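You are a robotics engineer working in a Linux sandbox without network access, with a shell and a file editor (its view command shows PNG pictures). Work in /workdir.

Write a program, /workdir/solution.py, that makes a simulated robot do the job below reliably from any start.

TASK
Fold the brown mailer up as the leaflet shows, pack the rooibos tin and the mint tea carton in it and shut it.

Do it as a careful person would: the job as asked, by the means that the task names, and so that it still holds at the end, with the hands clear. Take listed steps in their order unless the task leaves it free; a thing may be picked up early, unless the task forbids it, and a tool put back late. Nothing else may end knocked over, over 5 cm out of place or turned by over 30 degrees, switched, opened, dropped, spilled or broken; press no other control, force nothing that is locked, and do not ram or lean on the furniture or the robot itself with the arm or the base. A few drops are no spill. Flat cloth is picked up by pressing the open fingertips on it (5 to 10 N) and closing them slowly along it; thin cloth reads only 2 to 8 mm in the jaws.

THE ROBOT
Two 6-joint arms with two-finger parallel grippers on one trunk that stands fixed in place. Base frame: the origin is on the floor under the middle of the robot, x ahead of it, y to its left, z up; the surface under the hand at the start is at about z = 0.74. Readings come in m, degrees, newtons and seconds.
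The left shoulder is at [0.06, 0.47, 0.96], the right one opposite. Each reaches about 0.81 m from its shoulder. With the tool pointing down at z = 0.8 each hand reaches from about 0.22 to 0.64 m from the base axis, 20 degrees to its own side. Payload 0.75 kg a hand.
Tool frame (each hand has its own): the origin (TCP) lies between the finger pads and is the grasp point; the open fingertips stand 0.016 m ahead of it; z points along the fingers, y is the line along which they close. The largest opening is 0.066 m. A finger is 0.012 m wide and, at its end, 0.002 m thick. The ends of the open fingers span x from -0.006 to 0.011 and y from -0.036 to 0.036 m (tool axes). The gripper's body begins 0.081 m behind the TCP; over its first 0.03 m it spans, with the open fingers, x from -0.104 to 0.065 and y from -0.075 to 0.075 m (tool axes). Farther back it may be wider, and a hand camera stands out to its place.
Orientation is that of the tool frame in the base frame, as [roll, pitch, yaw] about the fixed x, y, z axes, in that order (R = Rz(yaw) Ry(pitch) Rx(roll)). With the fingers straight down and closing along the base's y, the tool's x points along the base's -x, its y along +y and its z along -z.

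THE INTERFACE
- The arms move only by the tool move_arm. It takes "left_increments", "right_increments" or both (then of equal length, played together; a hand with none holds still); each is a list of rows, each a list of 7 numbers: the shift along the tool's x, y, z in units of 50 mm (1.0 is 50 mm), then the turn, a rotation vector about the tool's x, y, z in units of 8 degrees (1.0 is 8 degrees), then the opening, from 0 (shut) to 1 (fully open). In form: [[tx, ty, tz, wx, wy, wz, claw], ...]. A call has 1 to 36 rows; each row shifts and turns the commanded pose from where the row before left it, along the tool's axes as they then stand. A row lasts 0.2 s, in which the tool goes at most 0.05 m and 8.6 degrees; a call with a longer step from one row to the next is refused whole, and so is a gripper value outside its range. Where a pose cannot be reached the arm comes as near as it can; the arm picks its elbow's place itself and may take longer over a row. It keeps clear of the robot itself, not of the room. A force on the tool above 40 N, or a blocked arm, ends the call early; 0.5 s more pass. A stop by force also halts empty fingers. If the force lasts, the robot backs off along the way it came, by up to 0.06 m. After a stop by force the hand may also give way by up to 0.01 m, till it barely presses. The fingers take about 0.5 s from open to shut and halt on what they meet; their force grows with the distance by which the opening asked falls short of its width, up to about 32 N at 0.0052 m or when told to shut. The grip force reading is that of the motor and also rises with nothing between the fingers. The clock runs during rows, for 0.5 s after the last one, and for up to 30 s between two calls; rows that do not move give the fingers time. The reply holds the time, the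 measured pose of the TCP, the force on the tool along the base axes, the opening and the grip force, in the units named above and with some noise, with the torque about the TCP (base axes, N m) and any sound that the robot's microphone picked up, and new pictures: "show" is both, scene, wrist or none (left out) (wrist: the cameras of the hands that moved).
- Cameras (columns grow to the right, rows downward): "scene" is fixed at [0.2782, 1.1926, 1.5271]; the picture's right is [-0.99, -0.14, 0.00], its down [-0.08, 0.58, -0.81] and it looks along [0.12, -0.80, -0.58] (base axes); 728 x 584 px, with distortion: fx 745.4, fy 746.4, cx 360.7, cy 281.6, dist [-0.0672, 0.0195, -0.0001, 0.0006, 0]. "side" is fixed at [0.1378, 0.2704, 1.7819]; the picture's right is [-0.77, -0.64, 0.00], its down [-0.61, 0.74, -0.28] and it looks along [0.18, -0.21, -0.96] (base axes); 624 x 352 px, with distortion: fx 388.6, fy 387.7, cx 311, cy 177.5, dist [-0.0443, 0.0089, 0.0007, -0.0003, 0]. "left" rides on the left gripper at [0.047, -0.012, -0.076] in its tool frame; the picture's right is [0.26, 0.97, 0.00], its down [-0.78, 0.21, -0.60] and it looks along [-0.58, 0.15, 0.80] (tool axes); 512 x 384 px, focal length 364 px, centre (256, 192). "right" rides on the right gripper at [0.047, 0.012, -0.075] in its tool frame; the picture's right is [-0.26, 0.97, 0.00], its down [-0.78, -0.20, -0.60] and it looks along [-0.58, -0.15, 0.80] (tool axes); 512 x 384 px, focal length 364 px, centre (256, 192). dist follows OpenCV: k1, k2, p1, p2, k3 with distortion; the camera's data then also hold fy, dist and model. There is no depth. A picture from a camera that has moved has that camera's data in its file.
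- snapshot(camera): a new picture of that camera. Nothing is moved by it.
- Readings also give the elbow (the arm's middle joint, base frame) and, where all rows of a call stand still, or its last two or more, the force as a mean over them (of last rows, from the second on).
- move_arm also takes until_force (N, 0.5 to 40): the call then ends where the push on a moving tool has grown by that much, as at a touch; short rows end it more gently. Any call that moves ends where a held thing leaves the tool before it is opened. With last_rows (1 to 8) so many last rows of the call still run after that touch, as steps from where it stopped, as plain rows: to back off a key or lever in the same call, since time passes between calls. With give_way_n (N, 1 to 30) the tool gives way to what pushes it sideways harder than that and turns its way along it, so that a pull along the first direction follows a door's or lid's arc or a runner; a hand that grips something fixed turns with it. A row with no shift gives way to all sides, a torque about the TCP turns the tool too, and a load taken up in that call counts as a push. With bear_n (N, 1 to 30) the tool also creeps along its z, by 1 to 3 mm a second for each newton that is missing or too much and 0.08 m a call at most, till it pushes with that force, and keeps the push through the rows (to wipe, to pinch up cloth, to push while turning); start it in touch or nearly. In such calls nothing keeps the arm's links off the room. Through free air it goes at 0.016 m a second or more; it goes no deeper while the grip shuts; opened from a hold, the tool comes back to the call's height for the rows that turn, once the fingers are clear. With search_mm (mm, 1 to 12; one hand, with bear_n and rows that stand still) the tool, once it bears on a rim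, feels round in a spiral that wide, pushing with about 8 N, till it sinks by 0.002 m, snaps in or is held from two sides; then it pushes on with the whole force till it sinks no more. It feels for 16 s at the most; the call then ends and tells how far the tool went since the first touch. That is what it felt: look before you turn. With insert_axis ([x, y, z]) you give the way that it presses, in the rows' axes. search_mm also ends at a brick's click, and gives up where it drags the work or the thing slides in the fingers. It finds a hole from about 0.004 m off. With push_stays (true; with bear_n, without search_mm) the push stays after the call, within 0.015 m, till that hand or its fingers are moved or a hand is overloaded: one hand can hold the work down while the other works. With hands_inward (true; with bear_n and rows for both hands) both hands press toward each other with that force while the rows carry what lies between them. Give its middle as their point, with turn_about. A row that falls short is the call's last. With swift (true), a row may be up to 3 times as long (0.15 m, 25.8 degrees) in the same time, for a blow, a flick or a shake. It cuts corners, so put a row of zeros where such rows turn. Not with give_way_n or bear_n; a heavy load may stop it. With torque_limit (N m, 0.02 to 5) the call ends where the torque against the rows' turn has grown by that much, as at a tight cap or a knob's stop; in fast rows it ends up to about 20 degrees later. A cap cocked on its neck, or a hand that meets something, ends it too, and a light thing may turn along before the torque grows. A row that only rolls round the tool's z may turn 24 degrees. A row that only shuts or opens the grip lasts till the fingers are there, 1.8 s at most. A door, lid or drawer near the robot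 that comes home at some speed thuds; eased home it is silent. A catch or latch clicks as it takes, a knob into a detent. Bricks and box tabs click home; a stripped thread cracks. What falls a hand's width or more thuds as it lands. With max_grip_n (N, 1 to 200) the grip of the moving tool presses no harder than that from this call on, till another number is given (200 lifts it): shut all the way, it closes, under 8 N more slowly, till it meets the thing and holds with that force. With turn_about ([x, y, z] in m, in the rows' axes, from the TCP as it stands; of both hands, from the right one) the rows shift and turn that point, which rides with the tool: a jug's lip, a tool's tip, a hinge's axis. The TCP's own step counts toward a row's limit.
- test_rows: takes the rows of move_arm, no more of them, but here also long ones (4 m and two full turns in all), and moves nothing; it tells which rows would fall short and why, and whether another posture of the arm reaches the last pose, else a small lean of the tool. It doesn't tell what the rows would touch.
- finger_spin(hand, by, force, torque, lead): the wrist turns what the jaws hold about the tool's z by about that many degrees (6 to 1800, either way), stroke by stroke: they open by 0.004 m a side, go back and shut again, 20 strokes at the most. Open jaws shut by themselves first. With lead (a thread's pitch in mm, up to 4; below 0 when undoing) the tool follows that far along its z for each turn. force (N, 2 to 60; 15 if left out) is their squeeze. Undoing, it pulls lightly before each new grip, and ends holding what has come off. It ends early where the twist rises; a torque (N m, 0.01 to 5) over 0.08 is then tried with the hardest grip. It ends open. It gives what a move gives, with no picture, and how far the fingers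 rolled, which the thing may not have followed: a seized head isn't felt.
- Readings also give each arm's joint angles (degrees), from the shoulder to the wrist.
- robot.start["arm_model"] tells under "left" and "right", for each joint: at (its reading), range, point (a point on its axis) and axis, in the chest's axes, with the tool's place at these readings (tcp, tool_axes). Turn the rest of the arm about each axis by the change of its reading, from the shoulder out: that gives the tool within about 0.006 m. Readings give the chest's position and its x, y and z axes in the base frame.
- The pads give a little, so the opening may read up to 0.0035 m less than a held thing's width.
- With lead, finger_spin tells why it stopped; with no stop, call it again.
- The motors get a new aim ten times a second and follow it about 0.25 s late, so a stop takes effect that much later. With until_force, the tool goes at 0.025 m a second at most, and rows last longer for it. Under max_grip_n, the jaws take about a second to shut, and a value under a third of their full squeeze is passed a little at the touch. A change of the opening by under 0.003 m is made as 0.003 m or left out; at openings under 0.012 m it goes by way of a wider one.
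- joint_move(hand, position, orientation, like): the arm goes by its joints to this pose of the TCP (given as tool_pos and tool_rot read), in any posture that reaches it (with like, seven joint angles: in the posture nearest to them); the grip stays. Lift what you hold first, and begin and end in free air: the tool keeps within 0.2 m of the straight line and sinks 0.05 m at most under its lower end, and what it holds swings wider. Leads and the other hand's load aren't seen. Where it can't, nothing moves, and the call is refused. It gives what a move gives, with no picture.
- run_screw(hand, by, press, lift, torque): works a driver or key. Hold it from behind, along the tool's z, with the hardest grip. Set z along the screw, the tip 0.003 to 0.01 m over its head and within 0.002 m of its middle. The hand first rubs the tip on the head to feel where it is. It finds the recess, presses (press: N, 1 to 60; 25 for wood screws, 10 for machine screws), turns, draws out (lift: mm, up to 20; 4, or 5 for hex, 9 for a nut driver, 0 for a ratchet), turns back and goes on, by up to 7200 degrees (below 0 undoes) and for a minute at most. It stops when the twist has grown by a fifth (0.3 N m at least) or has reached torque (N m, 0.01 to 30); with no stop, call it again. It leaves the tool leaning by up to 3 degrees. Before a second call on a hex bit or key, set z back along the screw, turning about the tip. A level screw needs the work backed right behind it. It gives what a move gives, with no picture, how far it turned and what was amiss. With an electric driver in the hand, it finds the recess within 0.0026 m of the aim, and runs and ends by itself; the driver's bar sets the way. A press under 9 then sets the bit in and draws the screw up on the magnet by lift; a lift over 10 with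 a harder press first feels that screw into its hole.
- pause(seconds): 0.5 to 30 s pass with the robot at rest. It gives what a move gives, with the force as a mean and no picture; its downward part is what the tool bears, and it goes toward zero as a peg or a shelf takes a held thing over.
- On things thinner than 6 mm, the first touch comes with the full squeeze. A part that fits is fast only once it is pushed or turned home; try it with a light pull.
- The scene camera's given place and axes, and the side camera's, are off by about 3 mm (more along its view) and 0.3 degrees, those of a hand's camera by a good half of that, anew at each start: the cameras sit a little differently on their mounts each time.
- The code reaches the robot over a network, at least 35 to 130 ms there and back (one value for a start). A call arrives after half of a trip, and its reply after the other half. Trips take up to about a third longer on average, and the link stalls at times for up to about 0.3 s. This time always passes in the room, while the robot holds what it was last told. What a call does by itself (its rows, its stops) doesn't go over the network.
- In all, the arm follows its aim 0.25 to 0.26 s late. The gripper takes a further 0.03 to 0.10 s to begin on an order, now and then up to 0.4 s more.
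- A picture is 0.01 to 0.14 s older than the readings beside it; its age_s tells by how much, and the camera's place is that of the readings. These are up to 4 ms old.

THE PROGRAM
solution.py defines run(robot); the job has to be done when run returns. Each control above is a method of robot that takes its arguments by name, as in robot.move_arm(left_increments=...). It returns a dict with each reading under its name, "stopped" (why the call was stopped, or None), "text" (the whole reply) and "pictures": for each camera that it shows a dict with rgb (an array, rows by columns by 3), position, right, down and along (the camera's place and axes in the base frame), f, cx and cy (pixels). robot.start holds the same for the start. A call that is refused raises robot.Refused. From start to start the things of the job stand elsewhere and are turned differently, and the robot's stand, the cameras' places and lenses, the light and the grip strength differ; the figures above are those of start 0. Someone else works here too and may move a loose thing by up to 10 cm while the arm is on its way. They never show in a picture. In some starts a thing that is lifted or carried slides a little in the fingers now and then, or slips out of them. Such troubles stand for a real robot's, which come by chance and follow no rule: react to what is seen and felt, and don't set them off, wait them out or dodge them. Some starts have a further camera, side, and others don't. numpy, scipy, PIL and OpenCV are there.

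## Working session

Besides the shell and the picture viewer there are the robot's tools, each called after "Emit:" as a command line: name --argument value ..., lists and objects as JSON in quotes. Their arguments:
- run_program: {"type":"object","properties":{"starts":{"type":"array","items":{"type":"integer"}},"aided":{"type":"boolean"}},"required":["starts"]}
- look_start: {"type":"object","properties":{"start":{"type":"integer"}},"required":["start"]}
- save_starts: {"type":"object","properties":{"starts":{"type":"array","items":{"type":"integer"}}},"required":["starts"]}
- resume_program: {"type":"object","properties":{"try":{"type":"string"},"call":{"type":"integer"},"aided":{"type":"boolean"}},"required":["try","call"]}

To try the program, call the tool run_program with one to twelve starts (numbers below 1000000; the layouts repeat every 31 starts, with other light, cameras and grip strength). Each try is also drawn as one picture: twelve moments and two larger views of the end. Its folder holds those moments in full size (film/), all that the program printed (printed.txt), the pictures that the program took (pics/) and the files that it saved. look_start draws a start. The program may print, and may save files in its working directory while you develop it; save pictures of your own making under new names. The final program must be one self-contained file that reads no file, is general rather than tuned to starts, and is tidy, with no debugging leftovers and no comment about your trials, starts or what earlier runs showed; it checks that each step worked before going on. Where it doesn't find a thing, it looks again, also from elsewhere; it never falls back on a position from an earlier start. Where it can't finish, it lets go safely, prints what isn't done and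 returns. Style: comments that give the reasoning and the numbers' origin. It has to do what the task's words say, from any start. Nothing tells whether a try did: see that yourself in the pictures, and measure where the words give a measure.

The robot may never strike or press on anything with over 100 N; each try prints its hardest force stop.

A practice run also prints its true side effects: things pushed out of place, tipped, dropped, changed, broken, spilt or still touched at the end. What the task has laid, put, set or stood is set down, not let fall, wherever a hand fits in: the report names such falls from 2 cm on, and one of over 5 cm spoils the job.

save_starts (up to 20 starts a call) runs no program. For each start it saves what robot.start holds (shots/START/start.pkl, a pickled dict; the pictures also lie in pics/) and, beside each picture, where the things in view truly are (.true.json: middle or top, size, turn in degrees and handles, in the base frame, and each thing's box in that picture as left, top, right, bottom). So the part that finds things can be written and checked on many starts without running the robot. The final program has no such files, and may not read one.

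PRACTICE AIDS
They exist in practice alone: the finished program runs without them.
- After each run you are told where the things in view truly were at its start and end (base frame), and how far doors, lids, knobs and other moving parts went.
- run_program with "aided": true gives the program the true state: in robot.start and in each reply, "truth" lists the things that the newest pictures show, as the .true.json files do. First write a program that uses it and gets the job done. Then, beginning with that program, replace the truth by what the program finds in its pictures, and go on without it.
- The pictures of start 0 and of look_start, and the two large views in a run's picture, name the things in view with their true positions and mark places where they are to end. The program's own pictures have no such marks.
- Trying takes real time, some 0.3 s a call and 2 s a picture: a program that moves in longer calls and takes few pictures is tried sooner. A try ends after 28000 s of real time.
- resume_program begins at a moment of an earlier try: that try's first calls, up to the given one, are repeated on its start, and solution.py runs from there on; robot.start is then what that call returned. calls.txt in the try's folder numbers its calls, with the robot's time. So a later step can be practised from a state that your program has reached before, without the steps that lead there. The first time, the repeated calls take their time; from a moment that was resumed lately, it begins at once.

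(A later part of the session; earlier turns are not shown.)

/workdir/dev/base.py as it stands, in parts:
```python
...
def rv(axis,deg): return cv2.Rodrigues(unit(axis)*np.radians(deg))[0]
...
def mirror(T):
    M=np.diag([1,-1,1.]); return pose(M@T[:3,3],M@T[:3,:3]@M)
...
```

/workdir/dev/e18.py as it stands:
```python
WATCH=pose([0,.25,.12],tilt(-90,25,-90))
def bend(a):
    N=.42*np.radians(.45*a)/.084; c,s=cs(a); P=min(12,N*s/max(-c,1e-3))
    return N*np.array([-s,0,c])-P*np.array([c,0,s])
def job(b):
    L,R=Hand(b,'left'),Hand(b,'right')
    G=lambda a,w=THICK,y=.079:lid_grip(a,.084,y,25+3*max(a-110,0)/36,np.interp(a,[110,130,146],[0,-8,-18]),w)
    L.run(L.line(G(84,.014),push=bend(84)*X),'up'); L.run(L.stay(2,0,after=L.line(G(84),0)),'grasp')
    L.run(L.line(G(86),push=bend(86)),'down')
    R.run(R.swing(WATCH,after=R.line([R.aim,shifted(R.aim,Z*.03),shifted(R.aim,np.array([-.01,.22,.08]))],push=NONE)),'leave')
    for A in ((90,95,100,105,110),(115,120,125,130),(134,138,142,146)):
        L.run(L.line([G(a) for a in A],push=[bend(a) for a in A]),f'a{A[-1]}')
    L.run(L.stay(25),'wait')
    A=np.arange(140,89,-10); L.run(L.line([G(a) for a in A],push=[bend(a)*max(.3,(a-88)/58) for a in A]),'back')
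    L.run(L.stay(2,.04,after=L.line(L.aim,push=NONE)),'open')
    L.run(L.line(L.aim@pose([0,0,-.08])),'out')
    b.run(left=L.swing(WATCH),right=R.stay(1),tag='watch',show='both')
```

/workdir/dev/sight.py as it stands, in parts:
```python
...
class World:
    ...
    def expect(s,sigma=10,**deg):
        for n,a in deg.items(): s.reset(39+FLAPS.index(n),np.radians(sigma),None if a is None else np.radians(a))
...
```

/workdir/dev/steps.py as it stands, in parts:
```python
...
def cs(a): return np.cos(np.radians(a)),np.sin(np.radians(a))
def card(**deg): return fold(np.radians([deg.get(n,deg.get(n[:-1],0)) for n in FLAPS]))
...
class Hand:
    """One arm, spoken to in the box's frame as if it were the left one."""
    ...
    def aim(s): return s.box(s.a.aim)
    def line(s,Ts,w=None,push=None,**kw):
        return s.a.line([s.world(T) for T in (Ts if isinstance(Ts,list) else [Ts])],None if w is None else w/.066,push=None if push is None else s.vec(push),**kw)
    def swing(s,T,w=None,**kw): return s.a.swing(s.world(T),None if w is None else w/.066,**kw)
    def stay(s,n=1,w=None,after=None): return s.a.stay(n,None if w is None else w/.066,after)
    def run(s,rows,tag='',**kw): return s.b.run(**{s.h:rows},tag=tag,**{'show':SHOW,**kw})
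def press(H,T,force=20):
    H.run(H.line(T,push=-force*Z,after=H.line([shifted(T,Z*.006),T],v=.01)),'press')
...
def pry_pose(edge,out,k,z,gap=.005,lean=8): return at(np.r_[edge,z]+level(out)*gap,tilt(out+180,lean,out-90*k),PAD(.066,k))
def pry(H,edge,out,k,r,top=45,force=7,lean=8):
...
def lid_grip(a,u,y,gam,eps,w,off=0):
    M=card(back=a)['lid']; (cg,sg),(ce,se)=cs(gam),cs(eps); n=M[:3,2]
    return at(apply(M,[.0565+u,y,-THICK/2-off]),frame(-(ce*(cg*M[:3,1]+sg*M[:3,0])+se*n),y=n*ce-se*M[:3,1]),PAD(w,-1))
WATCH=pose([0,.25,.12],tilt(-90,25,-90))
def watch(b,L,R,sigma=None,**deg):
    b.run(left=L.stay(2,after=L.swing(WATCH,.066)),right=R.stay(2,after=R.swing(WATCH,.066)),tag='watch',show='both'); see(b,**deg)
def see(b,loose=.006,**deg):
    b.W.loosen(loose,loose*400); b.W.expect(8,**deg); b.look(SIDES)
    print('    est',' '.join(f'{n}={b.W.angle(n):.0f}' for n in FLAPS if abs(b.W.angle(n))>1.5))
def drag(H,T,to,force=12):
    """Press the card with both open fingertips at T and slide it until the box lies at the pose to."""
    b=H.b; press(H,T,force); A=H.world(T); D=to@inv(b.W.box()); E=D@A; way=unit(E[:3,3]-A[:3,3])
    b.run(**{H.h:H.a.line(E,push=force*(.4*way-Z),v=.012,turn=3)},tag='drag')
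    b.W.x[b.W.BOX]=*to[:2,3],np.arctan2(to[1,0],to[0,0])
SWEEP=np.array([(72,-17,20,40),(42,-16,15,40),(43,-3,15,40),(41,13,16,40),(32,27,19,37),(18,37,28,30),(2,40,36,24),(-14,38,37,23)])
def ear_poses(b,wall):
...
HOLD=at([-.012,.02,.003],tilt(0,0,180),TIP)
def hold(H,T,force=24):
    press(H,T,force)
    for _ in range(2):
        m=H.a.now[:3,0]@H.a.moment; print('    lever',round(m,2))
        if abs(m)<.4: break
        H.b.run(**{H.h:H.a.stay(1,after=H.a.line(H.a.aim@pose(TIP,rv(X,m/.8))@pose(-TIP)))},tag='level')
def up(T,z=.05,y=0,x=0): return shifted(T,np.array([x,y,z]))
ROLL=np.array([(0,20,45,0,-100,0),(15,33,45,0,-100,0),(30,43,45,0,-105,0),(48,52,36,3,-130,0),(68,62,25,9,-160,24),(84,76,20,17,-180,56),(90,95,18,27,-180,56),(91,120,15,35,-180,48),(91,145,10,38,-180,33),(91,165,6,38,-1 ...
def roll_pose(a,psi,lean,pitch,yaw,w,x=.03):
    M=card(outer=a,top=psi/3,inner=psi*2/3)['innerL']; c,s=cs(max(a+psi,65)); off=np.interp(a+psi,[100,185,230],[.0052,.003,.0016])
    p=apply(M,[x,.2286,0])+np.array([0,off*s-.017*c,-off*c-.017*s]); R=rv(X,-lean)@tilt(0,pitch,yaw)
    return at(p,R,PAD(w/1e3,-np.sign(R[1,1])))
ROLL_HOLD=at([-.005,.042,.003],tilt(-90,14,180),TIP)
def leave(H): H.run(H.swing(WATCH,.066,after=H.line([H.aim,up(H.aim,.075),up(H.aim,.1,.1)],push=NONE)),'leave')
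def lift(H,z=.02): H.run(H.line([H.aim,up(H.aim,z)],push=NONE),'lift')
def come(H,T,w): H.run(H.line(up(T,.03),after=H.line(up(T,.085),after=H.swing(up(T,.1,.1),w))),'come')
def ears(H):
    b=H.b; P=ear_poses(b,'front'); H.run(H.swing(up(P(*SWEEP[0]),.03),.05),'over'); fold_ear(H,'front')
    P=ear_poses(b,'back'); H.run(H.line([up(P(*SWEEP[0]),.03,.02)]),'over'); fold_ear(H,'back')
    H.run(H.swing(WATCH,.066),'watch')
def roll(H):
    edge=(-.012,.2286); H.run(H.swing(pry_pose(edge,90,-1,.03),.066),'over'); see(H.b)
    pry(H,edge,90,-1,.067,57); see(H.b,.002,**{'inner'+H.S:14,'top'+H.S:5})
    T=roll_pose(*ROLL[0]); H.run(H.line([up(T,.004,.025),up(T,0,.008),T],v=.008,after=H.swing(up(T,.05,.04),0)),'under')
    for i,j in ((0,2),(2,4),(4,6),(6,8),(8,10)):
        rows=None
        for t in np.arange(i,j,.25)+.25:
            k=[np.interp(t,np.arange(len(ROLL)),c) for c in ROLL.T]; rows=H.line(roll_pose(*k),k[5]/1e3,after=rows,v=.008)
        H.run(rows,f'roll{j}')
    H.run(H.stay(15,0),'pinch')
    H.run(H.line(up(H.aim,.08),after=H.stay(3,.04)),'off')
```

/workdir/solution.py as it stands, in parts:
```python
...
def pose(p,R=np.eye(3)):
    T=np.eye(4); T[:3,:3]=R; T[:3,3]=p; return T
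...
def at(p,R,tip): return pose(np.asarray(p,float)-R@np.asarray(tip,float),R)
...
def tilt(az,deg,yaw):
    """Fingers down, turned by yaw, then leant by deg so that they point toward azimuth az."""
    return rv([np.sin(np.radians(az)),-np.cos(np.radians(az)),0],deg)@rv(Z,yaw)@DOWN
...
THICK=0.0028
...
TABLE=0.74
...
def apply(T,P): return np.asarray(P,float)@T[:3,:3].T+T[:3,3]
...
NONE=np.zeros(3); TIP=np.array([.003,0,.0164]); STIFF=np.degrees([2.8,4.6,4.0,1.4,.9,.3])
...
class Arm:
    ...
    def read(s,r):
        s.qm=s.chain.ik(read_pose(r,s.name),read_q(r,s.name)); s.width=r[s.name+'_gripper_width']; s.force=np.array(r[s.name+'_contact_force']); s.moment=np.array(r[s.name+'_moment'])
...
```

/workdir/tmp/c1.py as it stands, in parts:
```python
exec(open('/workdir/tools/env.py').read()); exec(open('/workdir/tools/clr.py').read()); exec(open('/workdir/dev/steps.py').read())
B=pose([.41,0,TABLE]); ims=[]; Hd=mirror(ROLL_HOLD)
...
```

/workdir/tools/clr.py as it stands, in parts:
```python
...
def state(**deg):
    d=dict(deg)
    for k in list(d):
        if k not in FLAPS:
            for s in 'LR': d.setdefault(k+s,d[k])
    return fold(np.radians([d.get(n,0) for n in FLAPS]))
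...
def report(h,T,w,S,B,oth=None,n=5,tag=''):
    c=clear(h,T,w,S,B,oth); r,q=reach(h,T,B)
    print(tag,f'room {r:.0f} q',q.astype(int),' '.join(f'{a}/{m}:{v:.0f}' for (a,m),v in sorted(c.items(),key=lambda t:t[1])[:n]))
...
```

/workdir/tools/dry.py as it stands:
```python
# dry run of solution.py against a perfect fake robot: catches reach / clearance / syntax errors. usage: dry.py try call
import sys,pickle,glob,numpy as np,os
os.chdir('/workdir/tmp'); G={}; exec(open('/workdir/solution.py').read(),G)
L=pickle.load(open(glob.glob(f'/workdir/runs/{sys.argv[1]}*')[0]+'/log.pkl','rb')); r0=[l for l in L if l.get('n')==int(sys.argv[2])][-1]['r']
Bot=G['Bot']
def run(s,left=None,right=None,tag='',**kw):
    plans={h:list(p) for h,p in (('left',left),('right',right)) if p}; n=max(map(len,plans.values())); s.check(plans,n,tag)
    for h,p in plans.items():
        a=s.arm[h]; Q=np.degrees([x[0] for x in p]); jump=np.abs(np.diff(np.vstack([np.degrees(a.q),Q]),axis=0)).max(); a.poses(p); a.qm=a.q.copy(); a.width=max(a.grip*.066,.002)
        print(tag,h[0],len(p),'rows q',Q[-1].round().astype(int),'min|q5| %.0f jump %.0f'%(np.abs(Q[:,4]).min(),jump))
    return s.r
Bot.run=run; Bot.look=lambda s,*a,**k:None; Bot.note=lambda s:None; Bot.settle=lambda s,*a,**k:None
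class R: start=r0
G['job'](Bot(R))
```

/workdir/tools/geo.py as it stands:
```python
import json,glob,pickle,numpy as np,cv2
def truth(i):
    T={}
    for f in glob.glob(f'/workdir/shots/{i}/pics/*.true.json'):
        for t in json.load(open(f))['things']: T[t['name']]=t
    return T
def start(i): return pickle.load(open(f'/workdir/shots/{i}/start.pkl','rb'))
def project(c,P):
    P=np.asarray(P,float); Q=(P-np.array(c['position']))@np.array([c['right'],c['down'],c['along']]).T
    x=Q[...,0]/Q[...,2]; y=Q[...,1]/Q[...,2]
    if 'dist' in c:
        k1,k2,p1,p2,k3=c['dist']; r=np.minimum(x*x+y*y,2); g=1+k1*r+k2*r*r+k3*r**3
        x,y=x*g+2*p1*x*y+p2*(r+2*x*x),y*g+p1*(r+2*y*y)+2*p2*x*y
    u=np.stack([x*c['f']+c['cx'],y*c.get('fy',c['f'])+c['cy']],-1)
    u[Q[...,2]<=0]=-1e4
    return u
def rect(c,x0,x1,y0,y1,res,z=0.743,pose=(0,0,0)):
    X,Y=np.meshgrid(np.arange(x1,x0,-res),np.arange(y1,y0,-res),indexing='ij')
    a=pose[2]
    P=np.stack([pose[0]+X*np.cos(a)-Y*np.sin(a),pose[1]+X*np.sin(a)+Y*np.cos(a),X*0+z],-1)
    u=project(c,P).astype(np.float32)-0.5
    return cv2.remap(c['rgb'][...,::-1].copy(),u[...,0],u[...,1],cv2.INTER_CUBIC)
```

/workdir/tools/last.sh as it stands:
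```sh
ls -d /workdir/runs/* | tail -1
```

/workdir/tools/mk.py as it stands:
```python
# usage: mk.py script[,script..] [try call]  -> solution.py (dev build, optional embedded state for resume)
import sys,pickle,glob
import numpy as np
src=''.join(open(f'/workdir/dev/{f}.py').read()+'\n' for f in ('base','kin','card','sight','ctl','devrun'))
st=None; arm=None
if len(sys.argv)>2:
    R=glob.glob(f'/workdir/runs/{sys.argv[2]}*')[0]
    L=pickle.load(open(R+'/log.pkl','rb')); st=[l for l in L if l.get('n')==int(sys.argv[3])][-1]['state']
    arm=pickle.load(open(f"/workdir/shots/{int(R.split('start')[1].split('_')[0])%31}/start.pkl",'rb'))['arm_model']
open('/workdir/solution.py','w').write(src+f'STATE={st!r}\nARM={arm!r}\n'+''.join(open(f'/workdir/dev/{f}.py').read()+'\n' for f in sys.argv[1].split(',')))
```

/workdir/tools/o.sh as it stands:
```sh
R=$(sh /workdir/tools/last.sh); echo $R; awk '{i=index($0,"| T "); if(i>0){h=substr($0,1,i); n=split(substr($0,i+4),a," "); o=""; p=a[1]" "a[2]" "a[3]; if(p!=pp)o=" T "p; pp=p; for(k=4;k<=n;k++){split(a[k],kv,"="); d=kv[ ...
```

```bash
cd /workdir && python3 - <<'E'
s=open('dev/steps.py').read()
a=s.index('def roll(H)')
s=s[:a]+'''def bend(a):
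    N=.42*np.radians(.45*a)/.084; c,s=cs(a); P=min(12,N*s/max(-c,1e-3))
    return N*np.array([-s,0,c])-P*np.array([c,0,s])
def back_wall(L,R):
    b=L.b; edge=(.186,.1413); T=at([.17,.03,.003],tilt(-90,12,90),TIP)
    b.run(**{L.h:L.swing(pry_pose(edge,90,1,.03),.066),R.h:R.swing(up(T),0)},show='both',tag='over')
    press(R,T)
    pry(L,edge,90,1,.0543,52)
    Hd=at([-.01,0,.003],tilt(0,0,180),TIP); T=lid_grip(0,.095,.165,0,35,.066,-.008)
    b.run(**{L.h:L.swing(up(T,.08,.03,-.02),after=L.line(up(L.aim,.05,.04,-.04))),R.h:R.swing(up(Hd,.04),.066,after=R.line([R.aim,up(R.aim,.06,.02,-.02)],push=NONE))},tag='turn',show='both')
    see(b,**{'wing'+L.S:28}); press(R,Hd)
    L.run(L.line([T],v=.015),'behind')
    L.run(L.line([lid_grip(0,.09,.125,0,35,.066,-.005),lid_grip(0,.086,.102,0,35,.066,-.005)],v=.008),'under')
    K=np.array([(0,.086,.102,0,35,.066),(15,.084,.087,15,33,.066),(30,.084,.08,22,24,.05),(45,.084,.079,25,14,.03),(60,.084,.079,25,6,.016),(80,.084,.079,25,0,.014)])
    P=lambda a:[np.interp(a,K[:,0],K[:,i]) for i in range(6)]
    for a0,a1 in ((3,30),(33,80)):
        rows=None
        for a in np.arange(a0,a1+1,3): rows=L.line(lid_grip(*P(a)),P(a)[5],after=rows,v=.008,push=card(back=a)['back'][:3,2]*np.interp(a,[0,20,40,80],[0,1.8,1.8,3.5]))
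        L.run(rows,f'a{a1}')
    G=lambda a,w=THICK,y=.079:lid_grip(a,.084,y,25+3*max(a-110,0)/36,np.interp(a,[110,130,146],[0,-8,-18]),w)
    L.run(L.line(G(84,.014),push=bend(84)*X),'up'); L.run(L.stay(2,0,after=L.line(G(84),0)),'grasp')
    L.run(L.line(G(86),push=bend(86)),'down')
    R.run(R.swing(WATCH,after=R.line([R.aim,up(R.aim,.03),up(R.aim,.08,.22,-.01)],push=NONE)),'leave')
    for A in ((90,95,100,105,110),(115,120,125,130),(134,138,142,146,149)):
        L.run(L.line([G(a) for a in A],push=[bend(a) for a in A]),f'a{A[-1]}')
    for _ in range(3): L.run(L.stay(30),'wait')
    A=np.arange(140,89,-10); L.run(L.line([G(a) for a in A],push=[bend(a)*max(.3,(a-88)/58) for a in A]),'back')
    L.run(L.stay(2,.04,after=L.line(L.aim,push=NONE)),'open')
    L.run(L.line(L.aim@pose([0,0,-.08])),'out')
    b.run(**{L.h:L.swing(WATCH,.066),R.h:R.stay(1)},tag='watch',show='both'); see(b,**{'back':85,'wing'+L.S:3,'lid':0})
def front_wall(L,R):
    b=L.b; Hd=at([.022,.04,.003],tilt(0,14,180),TIP); mid=at([-.022,0,.003],tilt(0,0,-90),TIP)
    R.run(R.line(up(mid,.03),after=R.line(up(mid,.08,.12),v=.04)),'over')
    drag(R,mid,pose([.44,0,TABLE]))
    edge=(-.119,.07)
    R.run(R.line([R.aim,up(mid,.08,.08,-.06),up(Hd,.08,.04,-.05),up(Hd,.04,0,-.01)],push=NONE,turn=7.5),'over'); L.run(L.line(pry_pose(edge,180,1,.05),after=L.swing(up(pry_pose(edge,180,1,.08),0,.12))),'over'); see(b)
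    press(R,Hd,25)
    pry(L,edge,180,1,.0625,55,9)
    def P(a,r=.048): return at(apply(card(front=a)['front'],[-.0565-r,.07,-THICK/2]),tilt(0,np.interp(a,[30,90],[35,42]),0),[-.0017,0,.0164]),.012
    def F(a): c,s=cs(a); N=.42*np.radians(max(.45*a,15))/.048; return N*np.array([s,0,c])+np.interp(a,[70,125,150],[0,.7,.5])*N*np.array([c,0,-s])
    L.run(L.line([P(12,.066)[0],P(14,.052)[0],P(28)[0]],v=.012,after=L.swing(up(P(12,.066)[0],.06,.03),.012,after=L.line(up(L.aim,.03,.03)))),'under')
    for A in ((36,44,52,60,68,76,84,92),(100,108,116,124),0,(130,136,142,148,152)):
        if not A: R.run(R.line([R.aim,up(R.aim,.07),up(R.aim,.09,.2)],push=NONE),'leave'); continue
        rows=None
        for a in A: rows=L.line(*P(a),push=F(a),after=rows)
        L.run(rows,f'a{a}')
    for _ in range(3): L.run(L.stay(30),'wait')
    rows=None
    for a in (140,128,116,104,92,80,65): rows=L.line(P(a)[0],push=F(a)*max(0,a-90)/62,after=rows)
    L.run(rows,'back'); L.run(L.line(up(L.aim,.08,.02)),'up')
    watch(b,L,R,front=86,back=None)
def all_ears(L,R):
    b=L.b; come(R,HOLD,.066); drag(R,HOLD,pose([.41,0,TABLE])); lift(R); see(b); hold(R,HOLD)
    ears(L); leave(R); see(b,fearL=98,bearL=98,front=None,back=None); come(L,HOLD,.066); hold(L,HOLD)
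    ears(R); see(b,fearR=98,bearR=98,front=None,back=None)
    lift(L); L.run(L.line(up(ROLL_HOLD,.02),0),'shift'); press(L,ROLL_HOLD,22)
def roll(H):
    b=H.b; edge=(-.012,.2286); H.run(H.swing(pry_pose(edge,90,-1,.03),.066),'over'); see(H.b)
    pry(H,edge,90,-1,.067,57); see(H.b,.002,**{'inner'+H.S:14,'top'+H.S:5})
    T=roll_pose(*ROLL[0]); H.run(H.line([up(T,.004,.025),up(T,0,.008),T],v=.008,after=H.swing(up(T,.05,.04),0)),'under')
    for i,j in ((0,4),(4,6),(6,8),(8,10)):
        rows=None
        for t in np.arange(i,j,.25)+.25:
            k=[np.interp(t,np.arange(len(ROLL)),c) for c in ROLL.T]; rows=H.line(roll_pose(*k),k[5]/1e3 if t!=9.75 else .012,after=rows,v=.008)
        H.run(rows,f'roll{j}')
    H.run(H.stay(10),'pinch')
'''
s=s.replace("(91,180,3,38,-180,8)])","(91,180,3,38,-180,8.4)])")
open('dev/steps.py','w').write(s)
E
cat > dev/e25.py <<'E'
def job(b):
    L,R=Hand(b,'left'),Hand(b,'right')
    back_wall(L,R); front_wall(L,R); all_ears(L,R); roll(R)
E
python3 tools/mk.py steps,e25 022 6; python3 tools/dry.py 022 6 2>&1 | grep -v "rows q" | tail; grep -n "def job" -A12 runs/031_start18/solution.py runs/033_start18/solution.py | cut -c1-260 | tail -28
```

```text
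    est front=86 back=85 wingL=3
    lever 0.15
    est front=86 back=85 fearL=98 bearL=98 wingL=3
    lever -0.15
    est front=86 back=85 fearL=98 bearL=98 wingL=3 fearR=98 bearR=98
    est front=86 back=85 fearL=98 bearL=98 wingL=3 fearR=98 bearR=98
    edge at [-0. -4.  0.]
    est front=86 back=85 fearL=98 bearL=98 wingL=3 fearR=98 bearR=98 topR=5 innerR=14
   CLOSE roll8: hands 4
   CLOSE roll10: hands 6
runs/031_start18/solution.py:549:def job(b):
runs/031_start18/solution.py-550-    L,R=Hand(b,'left'),Hand(b,'right')
runs/031_start18/solution.py-551-    b.run(right=R.line(up(HOLD,.03),after=R.swing(up(HOLD,.1,.03))),tag='over',show='both')
runs/031_start18/solution.py-552-    drag(R,HOLD,pose([.41,0,TABLE]),15)
runs/031_start18/solution.py-553-    b.run(right=R.line([R.aim,up(R.aim,.02)],push=NONE),left=L.stay(1),tag='off',show='both'); see(b,front=84,back=74)
runs/031_start18/solution.py-554-    hold(R,HOLD)
runs/031_start18/solution.py-555-    P=ear_poses(b,'front')
runs/031_start18/solution.py-556-    L.run(L.swing(up(P(*SWEEP[0]),.02),.038),'over')
runs/031_start18/solution.py-557-    fold_ear(L,'front')
runs/031_start18/solution.py-558-    P=ear_poses(b,'back'); L.run(L.line([up(P(*SWEEP[0]),.02,.02)]),'over')
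runs/031_start18/solution.py-559-    fold_ear(L,'back')
runs/031_start18/solution.py-560-    L.run(L.swing(WATCH,.066),'watch')
runs/031_start18/solution.py-561-
--
runs/033_start18/solution.py:573:def job(b):
runs/033_start18/solution.py-574-    L,R=Hand(b,'left'),Hand(b,'right')
runs/033_start18/solution.py-575-    leave(R); watch(b,L,R,fearL=98,bearL=98,front=83,back=72)
runs/033_start18/solution.py-576-    come(L,HOLD,.066); hold(L,HOLD); ears(R)
runs/033_start18/solution.py-577-    L.run(L.line([L.aim,up(L.aim,.02),up(ROLL_HOLD,.02)],0,push=NONE),'shift'); press(L,ROLL_HOLD,22)
runs/033_start18/solution.py-578-    roll(R); R.run(R.swing(WATCH,.066),'watch')
runs/033_start18/solution.py-579-
```

```bash
cd /workdir && python3 - <<'E'
s=open('dev/steps.py').read()
s=s.replace("drag(R,HOLD,pose([.41,0,TABLE])); lift(R); see(b); hold(R,HOLD)","drag(R,HOLD,pose([.41,0,TABLE]),15)\n    b.run(**{R.h:R.line([R.aim,up(R.aim,.02)],push=NONE),L.h:L.stay(1)},tag='off',show='both'); see(b); hold(R,HOLD)")
s=s.replace("ears(L); leave(R); see(b,","ears(L); leave(R); watch(b,L,R,")
s=s.replace("ears(R); see(b,fearR=98,bearR=98,front=None,back=None)","ears(R); b.W.expect(3,fearR=98,bearR=98,back=84)")
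open('dev/steps.py','w').write(s)
E
python3 tools/mk.py steps,e25 022 6; python3 tools/dry.py 022 6 2>&1 | grep -v "rows q" | tail -3
```

```text
    est front=86 back=84 fearL=98 bearL=98 wingL=3 fearR=98 bearR=98 topR=5 innerR=14
   CLOSE roll8: hands 4
   CLOSE roll10: hands 6
```

Emit:
resume_program --try "022_start18" --call 6 --aided true

```text
start 18: the program ran to its end; ended at 198 s after 47 calls; force stops 0; side effects: none; picture: runs/044_start18/film.png
truly, at the start (base frame, m): brown mailer middle [0.304, -0.007, 0.741], turned -88.0 degrees; rooibos tin middle [0.378, 0.31, 0.749], turned -57.0 degrees; brown mailer inside top [0.308, -0.006, 0.743], turned -88.0 degrees; mint tea carton middle [0.396, -0.294, 0.749], turned 32.0 degrees; brown mailer right back ear middle [0.396, -0.123, 0.741], turned to 0.0 degrees (shut 90.0, open 0.0); brown mailer right wall top middle [0.311, -0.171, 0.741], turned to 0.0 degrees (shut 90.0, open 0.0); brown mailer right inner wall middle [0.312, -0.206, 0.741], turned to 0.0 degrees (shut 90.0, open 0.0); brown mailer right outer wall middle [0.31, -0.137, 0.741], turned to -0.0 degrees (shut 90.0, open 0.0); brown mailer right lid wing middle [0.483, -0.11, 0.741], turned to 0.0 degrees (shut 90.0, open 0.0); brown mailer right front ear middle [0.223, -0.13, 0.741], turned to -0.0 degrees (shut 90.0, open 0.0); brown mailer left inner wall middle [0.296, 0.192, 0.741], turned to 0.0 degrees (shut 90.0, open 0.0); brown mailer back wall middle [0.392, -0.003, 0.741], turned to -0.0 degrees (shut 90.0, open 0.0); brown mailer left wall top middle [0.298, 0.158, 0.741], turned to 0.0 degrees (shut 90.0, open 0.0); brown mailer left back ear middle [0.386, 0.117, 0.741], turned to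 0.0 degrees (shut 90.0, open 0.0); brown mailer left outer wall middle [0.299, 0.123, 0.741], turned to -0.0 degrees (shut 90.0, open 0.0); brown mailer lid middle [0.479, 0.0, 0.741], turned to -0.0 degrees (shut 90.0, open 0.0)
truly, at the end (base frame, m): brown mailer middle [0.475, -0.003, 0.741], turned -103.0 degrees; rooibos tin middle [0.378, 0.31, 0.749], turned -57.0 degrees; brown mailer inside top [0.479, -0.004, 0.743], turned -103.0 degrees; mint tea carton middle [0.396, -0.294, 0.749], turned 32.0 degrees; brown mailer front wall middle [0.407, 0.013, 0.77], turned to 64.5 degrees (shut 90.0, open 0.0); brown mailer back wall middle [0.534, -0.017, 0.773], turned to 81.0 degrees (shut 90.0, open 0.0); brown mailer lid middle [0.548, -0.02, 0.858], turned to -0.3 degrees (shut 90.0, open 0.0); brown mailer right front ear middle [0.379, -0.104, 0.769], turned to 0.0 degrees (shut 90.0, open 0.0); brown mailer right outer wall middle [0.445, -0.13, 0.742], turned to 0.1 degrees (shut 90.0, open 0.0); brown mailer right back ear middle [0.514, -0.135, 0.77], turned to -16.6 degrees (shut 90.0, open 0.0); brown mailer right lid wing middle [0.522, -0.128, 0.858], turned to 0.2 degrees (shut 90.0, open 0.0); brown mailer left front ear middle [0.435, 0.13, 0.769], turned to 1.0 degrees (shut 90.0, open 0.0); brown mailer right wall top middle [0.437, -0.163, 0.742], turned to -0.1 degrees (shut 90.0, open 0.0); brown mailer left outer wall middle [0.505, 0.123, 0.742], turned to 0.0 degrees (shut 90.0, open 0.0); brown mailer left inner wall middle [0.521, 0.191, 0.742], turned to 0.0 degrees (shut 90.0, open 0.0); brown mailer left back ear middle [0.569, 0.097, 0.77], turned to -16.6 degrees (shut 90.0, open 0.0)
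truly, parts that move: brown mailer right back ear turns from 90 (shut) to 0 (open) degrees: 0 at the start, -16.8 to 0.1 on the way, -16.6 at the end; brown mailer right wall top turns from 90 (shut) to 0 (open) degrees: 0 at the start, -0.1 to 0 on the way, -0.1 at the end; brown mailer right inner wall turns from 90 (shut) to 0 (open) degrees: 0 at the start, -0.1 to 0 on the way, -0.1 at the end; brown mailer right outer wall turns from 90 (shut) to 0 (open) degrees: -0 at the start, -0 to 0.8 on the way, 0.1 at the end; brown mailer right lid wing turns from 90 (shut) to 0 (open) degrees: 0 at the start, 0 to 0.2 on the way, 0.2 at the end; brown mailer right front ear turns from 90 (shut) to 0 (open) degrees: -0 at the start, -0 to -0 on the way, 0 at the end; brown mailer left inner wall turns from 90 (shut) to 0 (open) degrees: 0 at the start, 0 to 0 on the way, 0 at the end; brown mailer back wall turns from 90 (shut) to 0 (open) degrees: -0 at the start, -0.1 to 149.6 on the way, 81 at the end
```

```bash
cd /workdir && sh tools/o.sh 130 170
```

```text
/workdir/runs/044_start18
#7 over l 192 115 52 e 3 -1 2 F -6 4 2 w66 | #7 over r 171 -35 71 e 1 1 3 F -3 -4 2 w0 | T 304 -7 2
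#8 press r 169 -37 18 e -1 0 -1 F 9 10 20 w0 |
#9 feel l 189 106 20 e 0 -1 -1 F -15 20 7 w66 |
    edge at [ 0.2 -4.6 -0.9]
#10 pry l 191 84 63 e 2 -2 0 F -12 14 7 w66 | T 305 -7 1 wingL=53
#11 free l 191 119 63 e 2 -1 0 F 11 -9 -3 w66 | wingL=26
#13 turn l 129 189 125 e 0 -1 1 F 8 -2 -4 w66 | #13 turn r -12 -2 59 e 1 -2 0 F 4 8 -5 w66 | T 305 -6 1
    look [(53, 56), (311, 351)] [305.2  -6.    1.1]
    est wingL=23
#14 press r -12 0 19 e 1 0 -1 F 3 7 23 w66 |
#15 behind l 149 158 45 e 0 -1 0 F -7 3 5 w66 |
#16 under l 141 95 41 e 1 -1 0 F -7 6 4 w66 |
#17 a30 l 124 92 64 e 7 8 -5 F 11 0 -11 w51 | T 304 -7 0 back=20 lid=5 wingL=40
#18 a80 l 72 98 88 e 3 3 -1 F 10 1 -8 w14 | T 303 -9 -1 back=75 wingL=21
#19 up l 61 98 89 e 1 3 0 F 9 3 -7 w14 | back=82
#20 grasp l 68 98 88 e 2 3 -1 F -5 11 7 w2 | lid=2 wingL=3
#21 down l 66 98 89 e 3 3 -1 F 8 1 6 w2 |
#22 leave r 0 -250 121 e 0 0 1 F 9 4 -4 w66 | T 302 -9 -1 back=84
#23 a110 l 31 99 85 e 4 4 1 F 3 1 9 w2 | back=106 lid=5
#24 a130 l -1 97 66 e -2 2 -5 F 0 2 14 w2 | T 305 -12 -1 back=136 lid=-5 wingL=-8
#25 a149 l -10 95 58 e 6 0 6 F 0 6 23 w2 | T 305 -14 -1 back=142 bearL=-8 lid=8 wingL=-18
#26 wait l -15 95 51 e 2 1 0 F 2 -3 12 w2 | T 304 -14 -1 back=148 bearL=-28 lid=2
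#27 wait l -15 95 51 e 2 1 -1 F 2 -3 12 w2 | bearL=-31
#28 wait l -16 96 50 e 1 1 -2 F 2 -4 11 w2 | back=150 bearL=-34
#29 back l 59 96 89 e 2 1 -1 F -6 5 11 w2 | T 306 -14 -2 TILT2 back=92 bearL=-17 bearR=-17 outerL=2 wingL=4
#30 open l 61 94 91 e 4 -1 2 F 0 -1 -6 w40 | T 305 -15 -3 back=89
#31 out l 58 167 123 e 1 -1 -1 F 7 -4 -6 w40 |
#32 watch l 1 250 119 e 1 0 -1 F 7 -2 -4 w66 | #32 watch r 2 -248 121 e 2 2 1 F -4 -3 2 w66 |
    look [(254, 313), (240, 419)] [305.  -17.3  -2.7]
    est back=89 lid=-3 wingL=4
#33 over r -20 1 51 e 2 -2 1 F -5 -10 1 w66 |
#34 press r -22 1 19 e 0 -2 -1 F 1 2 17 w66 |
#35 drag r 115 25 18 e 3 -1 -1 F -16 -15 14 w66 | 
#36 over r 7 -41 61 e 2 -1 3 F -9 -11 2 w66 | T 435 3 -1 back=82
#37 over l -92 74 71 e 2 1 1 F -5 9 1 w66 |
    look [(89, 108)] [433.5  -0.3  -0.7]
    est back=89 lid=-3 wingL=4
#38 press r 17 -42 18 e 2 -2 0 F 8 9 23 w66 |
#39 feel l -86 73 20 e -2 0 -1 F -20 13 12 w66 | T 435 2 -1
    edge at [ 2.   1.  -1.1]
#40 pry l -63 73 65 e -1 0 -4 F -18 12 8 w66 | T 438 0 -2 front=46
#41 free l -94 73 70 e 4 0 1 F 7 -10 -3 w66 | front=21
#42 under l -116 69 34 e -5 -1 -1 F -12 7 -2 w11 | front=28
#43 a92 l -62 73 62 e 7 3 2 F -7 8 6 w12 | front=93
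   CLOSE a124: hands 5
#44 a124 l -43 74 45 e 0 4 -8 F -7 7 8 w12 | T 438 0 -3 front=123
   CLOSE leave: hands 5
#45 leave r 15 -240 108 e 0 0 0 F 9 6 -4 w66 | T 466 -2 -11 front=70
#46 a152 l -30 76 21 e -3 6 -15 F -4 7 4 w12 | T 474 -3 -13 front=66
#47 wait l -29 76 20 e -2 6 -16 F -3 4 4 w12 |
#48 wait l -29 75 20 e -2 5 -16 F -1 2 3 w12 | T 475 -3 -13
#49 wait l -29 75 19 e -2 5 -17 F -2 1 3 w12 |
#50 back l -87 70 57 e 3 0 1 F 4 -9 -6 w12 | front=64
#51 up l -87 91 135 e 3 1 -1 F 3 -9 -6 w12 |
#52 watch l 0 250 121 e 0 0 1 F 8 -3 -3 w66 | #52 watch r -1 -251 120 e -1 -1 0 F 9 4 -4 w66 |
    look [(50, 464), (228, 456)] [474.1  -4.2 -13.5]
    est front=90 back=82 lid=-4 wingL=4
#53 come r -14 -19 52 e 1 1 2 F 2 1 3 w66 |
EXC Failed('right hand cannot reach [ 0.455 -0.02   0.781] [  49.   68.   29.   -0.   83. -118.]') ['job:634', 'all_ears:616', 'drag:527', 'press:502', 'line:497']
```

```bash
cd /workdir
python3 - <<'E'
s=open('dev/steps.py').read()
s=s.replace("(134,138,142,146,149)","(134,138,142,145,147)")
a=s.index("    def P(a,r=.048)"); b=s.index("def all_ears")
s=s[:a]+'''    P=front_pose
    def F(a): c,s=cs(a); N=.42*np.radians(max(.45*a,15))/.048; return N*np.array([s,0,c])+np.interp(a,[70,125,150],[0,.7,.5])*N*np.array([c,0,-s])
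    L.run(L.line([P(12,.066),P(14,.052),P(28)],v=.012,after=L.swing(up(P(12,.066),.06,.03),.012,after=L.line(up(L.aim,.03,.03)))),'under')
    for A in ((36,44,52,60,68,76,84,92),(100,108,116,124),(130,136,142,146,150)): L.run(L.line([P(a) for a in A],push=[F(a) for a in A]),f'a{A[-1]}')
    for _ in range(3): L.run(L.stay(30),'wait')
    A=(140,128,116,104,92,80); L.run(L.line([P(a) for a in A],push=[F(a)*max(0,a-90)/62 for a in A]),'back')
    L.run(L.line([up(L.aim,.02,0,-.015),up(L.aim,.08,.04,-.015)]),'up'); lift(R,.075)
    watch(b,L,R,front=86,back=None)
def front_pose(a,r=.048):
    lean=np.interp(a,[40,110],[0,25]); return at(apply(card(front=a)['front'],[-.0565-r,.07,-THICK/2]),rv(X,-lean)@tilt(0,np.interp(a,[30,90],[35,42]),0),[-.0017,-.008*lean/25,.0164])
'''+s[b:]
open('dev/steps.py','w').write(s)
E
cat > tmp/c2.py <<'E'
exec(open('/workdir/tools/env.py').read()); exec(open('/workdir/tools/clr.py').read()); exec(open('/workdir/dev/steps.py').read())
B=pose([.435,0,TABLE]); ims=[]; Hd=mirror(at([.022,.04,.003],tilt(0,14,180),TIP))
for a in (30,60,90,110,130,150):
    T=front_pose(a); S=state(front=a,back=88,bear=-15,fear=-25*(a>140))
    report('left',T,.012,S,B,(Hd,.066),tag=f'{a} {(apply(T,TIP)*1e3).round()}',n=6)
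report('right',Hd,.066,S,B,n=9)
E
python3 tmp/c2.py
```

```text
30 [-103.   70.   21.] room 33 q [ 69  37 101 -54  42 111] f+/front:-11 f-/front:-11 f+/fearL:8 rail/other:11 f+/table:19 f-/table:19
60 [-85.  72.  39.] room 37 q [ 67  33 106 -65  36 123] f-/front:-3 f+/front:-2 f+/fearL:4 rail/other:22 f-/fearL:26 f+/table:35
90 [-61.  74.  45.] room 25 q [ 64  32 112 -89  30 150] f+/front:0 f-/front:0 f+/fearL:5 f-/fearL:22 f-/other:29 rail/other:34
110 [-45.  76.  41.] room 4 q [  60   33  114 -109   26  171] f+/front:-3 f-/front:0 f+/fearL:4 f-/fearL:21 f-/other:28 f+/base:31
130 [-30.  76.  33.] room 4 q [  58   35  112 -111   25  171] f+/front:-5 f-/front:0 f+/fearL:3 f-/fearL:21 f+/base:23 rail/other:24
150 [-19.  76.  20.] room 1 q [  57   37  110 -114   25  174] f+/front:-8 f-/front:-2 f+/fearL:2 f+/base:11 rail/other:12 f+/table:14
 room 15 q [  52   55   61  -13   56 -122] f+/front:-9 f-/front:-9 f+/base:0 f-/base:0 cam/lid:0 f-/table:2 f+/table:2 f+/fearR:3 cam/wingR:16
```

```bash
cd /workdir && python3 - <<'E'
s=open('dev/steps.py').read()
a=s.index("def front_pose"); b=s.index("def all_ears")
s=s[:a]+'''def against(p,n,R,w):
    """The pose in which the fingertips' end just touches, at p, a face with the normal n."""
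    m=n@R; return at(p+n*(.0048*abs(m[0])+(w/2+.0033)*abs(m[1])),R,TIP)
def front_pose(a,r=.048):
    lean=np.interp(a,[40,110],[0,25]); M=card(front=a)['front']; R=rv(X,-lean)@tilt(0,np.interp(a,[30,90],[35,42]),lean)
    if a<30: return at(apply(M,[-.0565-r,.07,-THICK/2]),R,[-.0017,0,.0164])
    return against(apply(M,[-.0565-r,.07,-THICK/2]),-M[:3,2],R,.012)
'''+s[b:]
open('dev/steps.py','w').write(s)
E
python3 tmp/c2.py; sed -i 's/\[35,42\]),lean)/[35,42]),-lean)/' dev/steps.py; python3 tmp/c2.py
```

```text
30 [-101.   70.   20.] room 33 q [ 69  37 101 -54  42 111] f+/front:-12 f-/front:-12 f+/fearL:7 rail/other:11 f+/table:18 f-/table:18
60 [-87.  70.  39.] room 37 q [ 68  33 106 -65  37 130] f-/front:-3 f+/front:0 f+/fearL:5 rail/other:20 f-/fearL:26 f+/table:34
90 [-63.  70.  49.] room 9 q [ 64  32 111 -87  30 166] f-/front:0 f+/front:4 f+/fearL:12 f-/fearL:22 f-/other:27 rail/other:31
110 [-44.  70.  48.] room 7 q [  60   32  113 -105   26 -168] f-/front:0 f+/front:1 f+/fearL:11 f-/fearL:22 f-/other:22 f+/other:34
130 [-29.  70.  41.] room 8 q [  58   34  111 -107   25 -167] f+/front:0 f-/front:3 f+/fearL:11 f-/other:19 f-/fearL:24 rail/other:28
150 [-18.  70.  30.] room 10 q [  57   37  109 -110   25 -165] f+/front:0 f-/front:6 f+/fearL:10 rail/other:16 f-/other:18 f+/base:19
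 room 15 q [  52   55   61  -13   56 -122] f+/front:-9 f-/front:-9 f+/base:0 f-/base:0 cam/lid:0 f-/table:2 f+/table:2 f+/fearR:3 cam/wingR:16
30 [-101.   70.   20.] room 33 q [ 69  37 101 -54  42 111] f+/front:-12 f-/front:-12 f+/fearL:7 rail/other:11 f+/table:18 f-/table:18
60 [-86.  70.  40.] room 37 q [ 68  33 106 -64  37 115] f+/front:-3 f-/front:-1 f+/fearL:7 rail/other:18 f-/fearL:30 f+/table:36
90 [-63.  70.  49.] room 38 q [ 64  32 111 -86  30 129] f+/front:0 f-/front:4 f+/fearL:8 rail/other:29 f-/other:31 f-/fearL:31
110 [-46.  70.  49.] room 34 q [  61   32  113 -104   26  141] f+/front:0 f-/front:5 f+/fearL:11 f-/other:21 f-/fearL:31 rail/other:34
130 [-29.  70.  41.] room 33 q [  59   34  111 -106   25  142] f+/front:0 f-/front:5 f+/fearL:12 f-/other:18 rail/other:23 f-/fearL:30
150 [-18.  70.  30.] room 31 q [  57   37  109 -109   24  144] f+/front:0 f-/front:4 f+/fearL:11 f-/other:16 rail/other:17 f+/base:23
 room 15 q [  52   55   61  -13   56 -122] f+/front:-9 f-/front:-9 f+/base:0 f-/base:0 cam/lid:0 f-/table:2 f+/table:2 f+/fearR:3 cam/wingR:16
```

```bash
cd /workdir && sed -i 's/at(\[.022,.04,.003\],tilt(0,14,180),TIP)/at([.034,.042,.003],tilt(0,20,180),TIP)/' dev/steps.py tmp/c2.py && sed -i 's/130,150/130,148/' tmp/c2.py && python3 tmp/c2.py && cat > dev/e25.py <<'E'
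def job(b):
    L,R=Hand(b,'left'),Hand(b,'right')
    front_wall(L,R); all_ears(L,R); roll(R)
E
python3 tools/mk.py steps,e25 044 32; python3 tools/dry.py 044 32 2>&1 | head -30
```

```text
30 [-101.   70.   20.] room 33 q [ 69  37 101 -54  42 111] f+/front:-12 f-/front:-12 f+/fearL:7 rail/other:13 f+/table:18 f-/table:18
60 [-86.  70.  40.] room 37 q [ 68  33 106 -64  37 115] f+/front:-3 f-/front:-1 f+/fearL:7 rail/other:20 f-/fearL:30 f+/table:36
90 [-63.  70.  49.] room 38 q [ 64  32 111 -86  30 129] f+/front:0 f-/front:4 f+/fearL:8 f-/fearL:31 rail/other:31 f-/other:35
110 [-46.  70.  49.] room 34 q [  61   32  113 -104   26  141] f+/front:0 f-/front:5 f+/fearL:11 f-/other:23 f-/fearL:31 rail/other:39
130 [-29.  70.  41.] room 33 q [  59   34  111 -106   25  142] f+/front:0 f-/front:5 f+/fearL:12 f-/other:19 rail/other:28 f-/fearL:30
148 [-19.  70.  31.] room 32 q [  57   36  109 -109   25  143] f+/front:0 f-/front:4 f+/fearL:11 f-/other:18 rail/other:18 f+/base:24
 room 16 q [  52   54   64  -20   51 -116] f-/base:-1 f+/base:-1 cam/lid:0 f-/table:1 f+/table:1 f-/front:4 f+/front:4 f+/fearR:6 cam/wingR:14
over r 11 rows q [ 63  43  77   2  61 -21] min|q5| 38 jump 16
press r 7 rows q [ 63  46  77   2  57 -21] min|q5| 57 jump 1
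drag r 12 rows q [ 52  67  34   2  79 -35] min|q5| 58 jump 6
over r 25 rows q [  52   49   65  -17   55 -115] min|q5| 51 jump 12
over l 34 rows q [ 56  35  88  -8  53 150] min|q5| 36 jump 8
    est back=89 lid=-3 wingL=4
press r 10 rows q [  51   55   63  -18   52 -115] min|q5| 52 jump 1
feel l 16 rows q [ 55  41  87  -8  48 150] min|q5| 47 jump 1
    edge at [4. 0. 0.]
pry l 21 rows q [ 53  38  82  -7  55 146] min|q5| 48 jump 1
free l 3 rows q [ 57  35  88  -8  53 150] min|q5| 53 jump 4
under l 28 rows q [ 68  37 101 -53  42 108] min|q5| 41 jump 4
a92 l 8 rows q [ 63  32 111 -87  29 128] min|q5| 29 jump 7
a124 l 4 rows q [  58   33  111 -105   25  139] min|q5| 25 jump 8
a150 l 5 rows q [  56   37  109 -108   24  141] min|q5| 24 jump 1
wait l 30 rows q [  56   37  109 -108   24  141] min|q5| 24 jump 0
wait l 30 rows q [  56   37  109 -108   24  141] min|q5| 24 jump 0
wait l 30 rows q [  56   37  109 -108   24  141] min|q5| 24 jump 0
back l 6 rows q [ 64  32 110 -77  32 121] min|q5| 24 jump 10
up l 4 rows q [ 64  15 118 -65  34 107] min|q5| 33 jump 4
lift r 8 rows q [  51   47   61  -16   60 -119] min|q5| 52 jump 3
watch l 22 rows q [ 19  21 106  32  49 -92] min|q5| 34 jump 11
watch r 19 rows q [ 19  21 105  34  50 -88] min|q5| 50 jump 3
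    est front=86 back=89 lid=-3 wingL=4
come r 24 rows q [  50   59   45    2   76 -127] min|q5| 50 jump 9
press r 7 rows q [  50   62   45    2   73 -127] min|q5| 73 jump 1
drag r 3 rows q [  53   57   55    2   68 -125] min|q5| 68 jump 4
off l 1 rows q [ 19  21 106  32  49 -92] min|q5| 49 jump 0
off r 5 rows q [  53   55   55    2   70 -125] min|q5| 68 jump 2
    est front=86 back=89 lid=-3 wingL=4
```

```bash
cd /workdir && sed -i 's/SWEEP=np.array(\[(72,-17,20,40),(42,-16,15,40)/SWEEP=np.array([(72,-28,20,40),(41,-26,15,40)/' dev/steps.py && python3 tools/mk.py steps,e25 044 32; python3 tools/dry.py 044 32 2>&1 | tail -4
```

```text
roll8 r 8 rows q [ 55  38  99 -65  28 -61] min|q5| 21 jump 9
   CLOSE roll10: hands 6
roll10 r 8 rows q [ 55  40  97 -60  34 -70] min|q5| 29 jump 1
pinch r 10 rows q [ 55  40  97 -60  34 -70] min|q5| 34 jump 0
```

Emit:
resume_program --try "044_start18" --call 32 --aided true

```text
start 18: the program ran to its end; ended at 141 s after 8 calls; force stops 1, the hardest at 40 N; side effects: mailer is still touched; picture: runs/045_start18/film.png
truly, at the start (base frame, m): brown mailer middle [0.304, -0.007, 0.741], turned -88.0 degrees; rooibos tin middle [0.378, 0.31, 0.749], turned -57.0 degrees; brown mailer inside top [0.308, -0.006, 0.743], turned -88.0 degrees; mint tea carton middle [0.396, -0.294, 0.749], turned 32.0 degrees; brown mailer right back ear middle [0.396, -0.123, 0.741], turned to 0.0 degrees (shut 90.0, open 0.0); brown mailer right wall top middle [0.311, -0.171, 0.741], turned to 0.0 degrees (shut 90.0, open 0.0); brown mailer right inner wall middle [0.312, -0.206, 0.741], turned to 0.0 degrees (shut 90.0, open 0.0); brown mailer right outer wall middle [0.31, -0.137, 0.741], turned to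 -0.0 degrees (shut 90.0, open 0.0); brown mailer right lid wing middle [0.483, -0.11, 0.741], turned to 0.0 degrees (shut 90.0, open 0.0); brown mailer right front ear middle [0.223, -0.13, 0.741], turned to -0.0 degrees (shut 90.0, open 0.0); brown mailer left inner wall middle [0.296, 0.192, 0.741], turned to 0.0 degrees (shut 90.0, open 0.0); brown mailer back wall middle [0.392, -0.003, 0.741], turned to -0.0 degrees (shut 90.0, open 0.0); brown mailer left wall top middle [0.298, 0.158, 0.741], turned to 0.0 degrees (shut 90.0, open 0.0); brown mailer left back ear middle [0.386, 0.117, 0.741], turned to 0.0 degrees (shut 90.0, open 0.0); brown mailer left outer wall middle [0.299, 0.123, 0.741], turned to -0.0 degrees (shut 90.0, open 0.0); brown mailer lid middle [0.479, 0.0, 0.741], turned to -0.0 degrees (shut 90.0, open 0.0)
truly, at the end (base frame, m): brown mailer middle [0.433, 0.003, 0.741], turned -90.0 degrees; rooibos tin middle [0.378, 0.31, 0.749], turned -57.0 degrees; brown mailer inside top [0.437, 0.003, 0.743], turned -90.0 degrees; mint tea carton middle [0.396, -0.294, 0.749], turned 32.0 degrees; brown mailer left front ear middle [0.346, 0.123, 0.742], turned to 1.0 degrees (shut 90.0, open 0.0); brown mailer back wall middle [0.494, 0.003, 0.773], turned to 82.1 degrees (shut 90.0, open 0.0); brown mailer front wall middle [0.346, 0.003, 0.742], turned to 0.3 degrees (shut 90.0, open 0.0); brown mailer right back ear middle [0.502, -0.116, 0.77], turned to -16.7 degrees (shut 90.0, open 0.0); brown mailer right outer wall middle [0.434, -0.127, 0.742], turned to 0.8 degrees (shut 90.0, open 0.0); brown mailer left outer wall middle [0.433, 0.133, 0.742], turned to 0.0 degrees (shut 90.0, open 0.0); brown mailer lid middle [0.507, 0.003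, 0.858], turned to -0.6 degrees (shut 90.0, open 0.0); brown mailer right wall top middle [0.434, -0.162, 0.742], turned to -0.0 degrees (shut 90.0, open 0.0); brown mailer right lid wing middle [0.507, -0.107, 0.859], turned to 0.2 degrees (shut 90.0, open 0.0); brown mailer left wall top middle [0.433, 0.168, 0.742], turned to 0.0 degrees (shut 90.0, open 0.0); brown mailer right front ear middle [0.347, -0.117, 0.742], turned to 0.0 degrees (shut 90.0, open 0.0); brown mailer right inner wall middle [0.434, -0.196, 0.743], turned to -0.1 degrees (shut 90.0, open 0.0)
truly, parts that move: brown mailer right back ear turns from 90 (shut) to 0 (open) degrees: 0 at the start, -16.8 to 0.1 on the way, -16.7 at the end; brown mailer right wall top turns from 90 (shut) to 0 (open) degrees: 0 at the start, -0.1 to 0 on the way, -0 at the end; brown mailer right inner wall turns from 90 (shut) to 0 (open) degrees: 0 at the start, -0.1 to 0 on the way, -0.1 at the end; brown mailer right outer wall turns from 90 (shut) to 0 (open) degrees: -0 at the start, -0 to 0.8 on the way, 0.8 at the end; brown mailer right lid wing turns from 90 (shut) to 0 (open) degrees: 0 at the start, 0 to 0.2 on the way, 0.2 at the end; brown mailer right front ear turns from 90 (shut) to 0 (open) degrees: -0 at the start, -0 to -0 on the way, 0 at the end; brown mailer left inner wall turns from 90 (shut) to 0 (open) degrees: 0 at the start, 0 to 0 on the way, 0 at the end; brown mailer back wall turns from 90 (shut) to 0 (open) degrees: -0 at the start, -0.1 to 149.6 on the way, 82.1 at the end
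```

```bash
cd /workdir && sh tools/o.sh 130 170
```

```text
/workdir/runs/045_start18
#33 over r -21 1 51 e 1 -2 1 F -4 -11 1 w66 | T 305 -15 -3 back=89 bearL=-17 bearR=-17
#34 press r -20 0 19 e 2 -3 -1 F 1 1 17 w66 |
#35 drag r 114 25 18 e 2 0 -1 F -15 -14 14 w66 | 
#36 over r 17 -43 61 e 1 -1 3 F -8 -10 1 w66 | T 432 6 1 back=82 wingL=3
#37 over l -91 74 71 e 2 1 0 F -6 9 1 w66 |
    look [(98, 114)] [430.9   2.1   0.9]
    est back=89 lid=-3 wingL=4
#38 press r 25 -42 18 e 0 0 1 F 8 12 24 w66 | T 432 5 1
#39 feel l -87 73 20 e -2 0 -1 F -23 16 11 w66 | T 432 4 1
    edge at [ 1.3  0.4 -1. ]
#40 pry l -86 73 20 e -23 0 -49 F -2 4 1 w66 stopped in row 3 (right hand): the force on the tool passed |   ODD {'stops so far': '1, the hardest at 40 N', 'stopped in ro
T 433 3 0 back=82 bearR=-17
EXC Failed('stopped: stopped in row 3 (right hand): the force on the tool passed its limit at 40 N (the readings are from after the stop); the commanded pose is now the m
```

```bash
cd /workdir && sed -i 's/    press(R,Hd,25)/    press(R,Hd,21)/; s/pry(L,edge,180,1,.0625,55,9)/pry(L,edge,180,1,.0625,55,7.5)/' dev/steps.py && python3 tools/mk.py steps,e25 044 32
```

```text
(no output)
```

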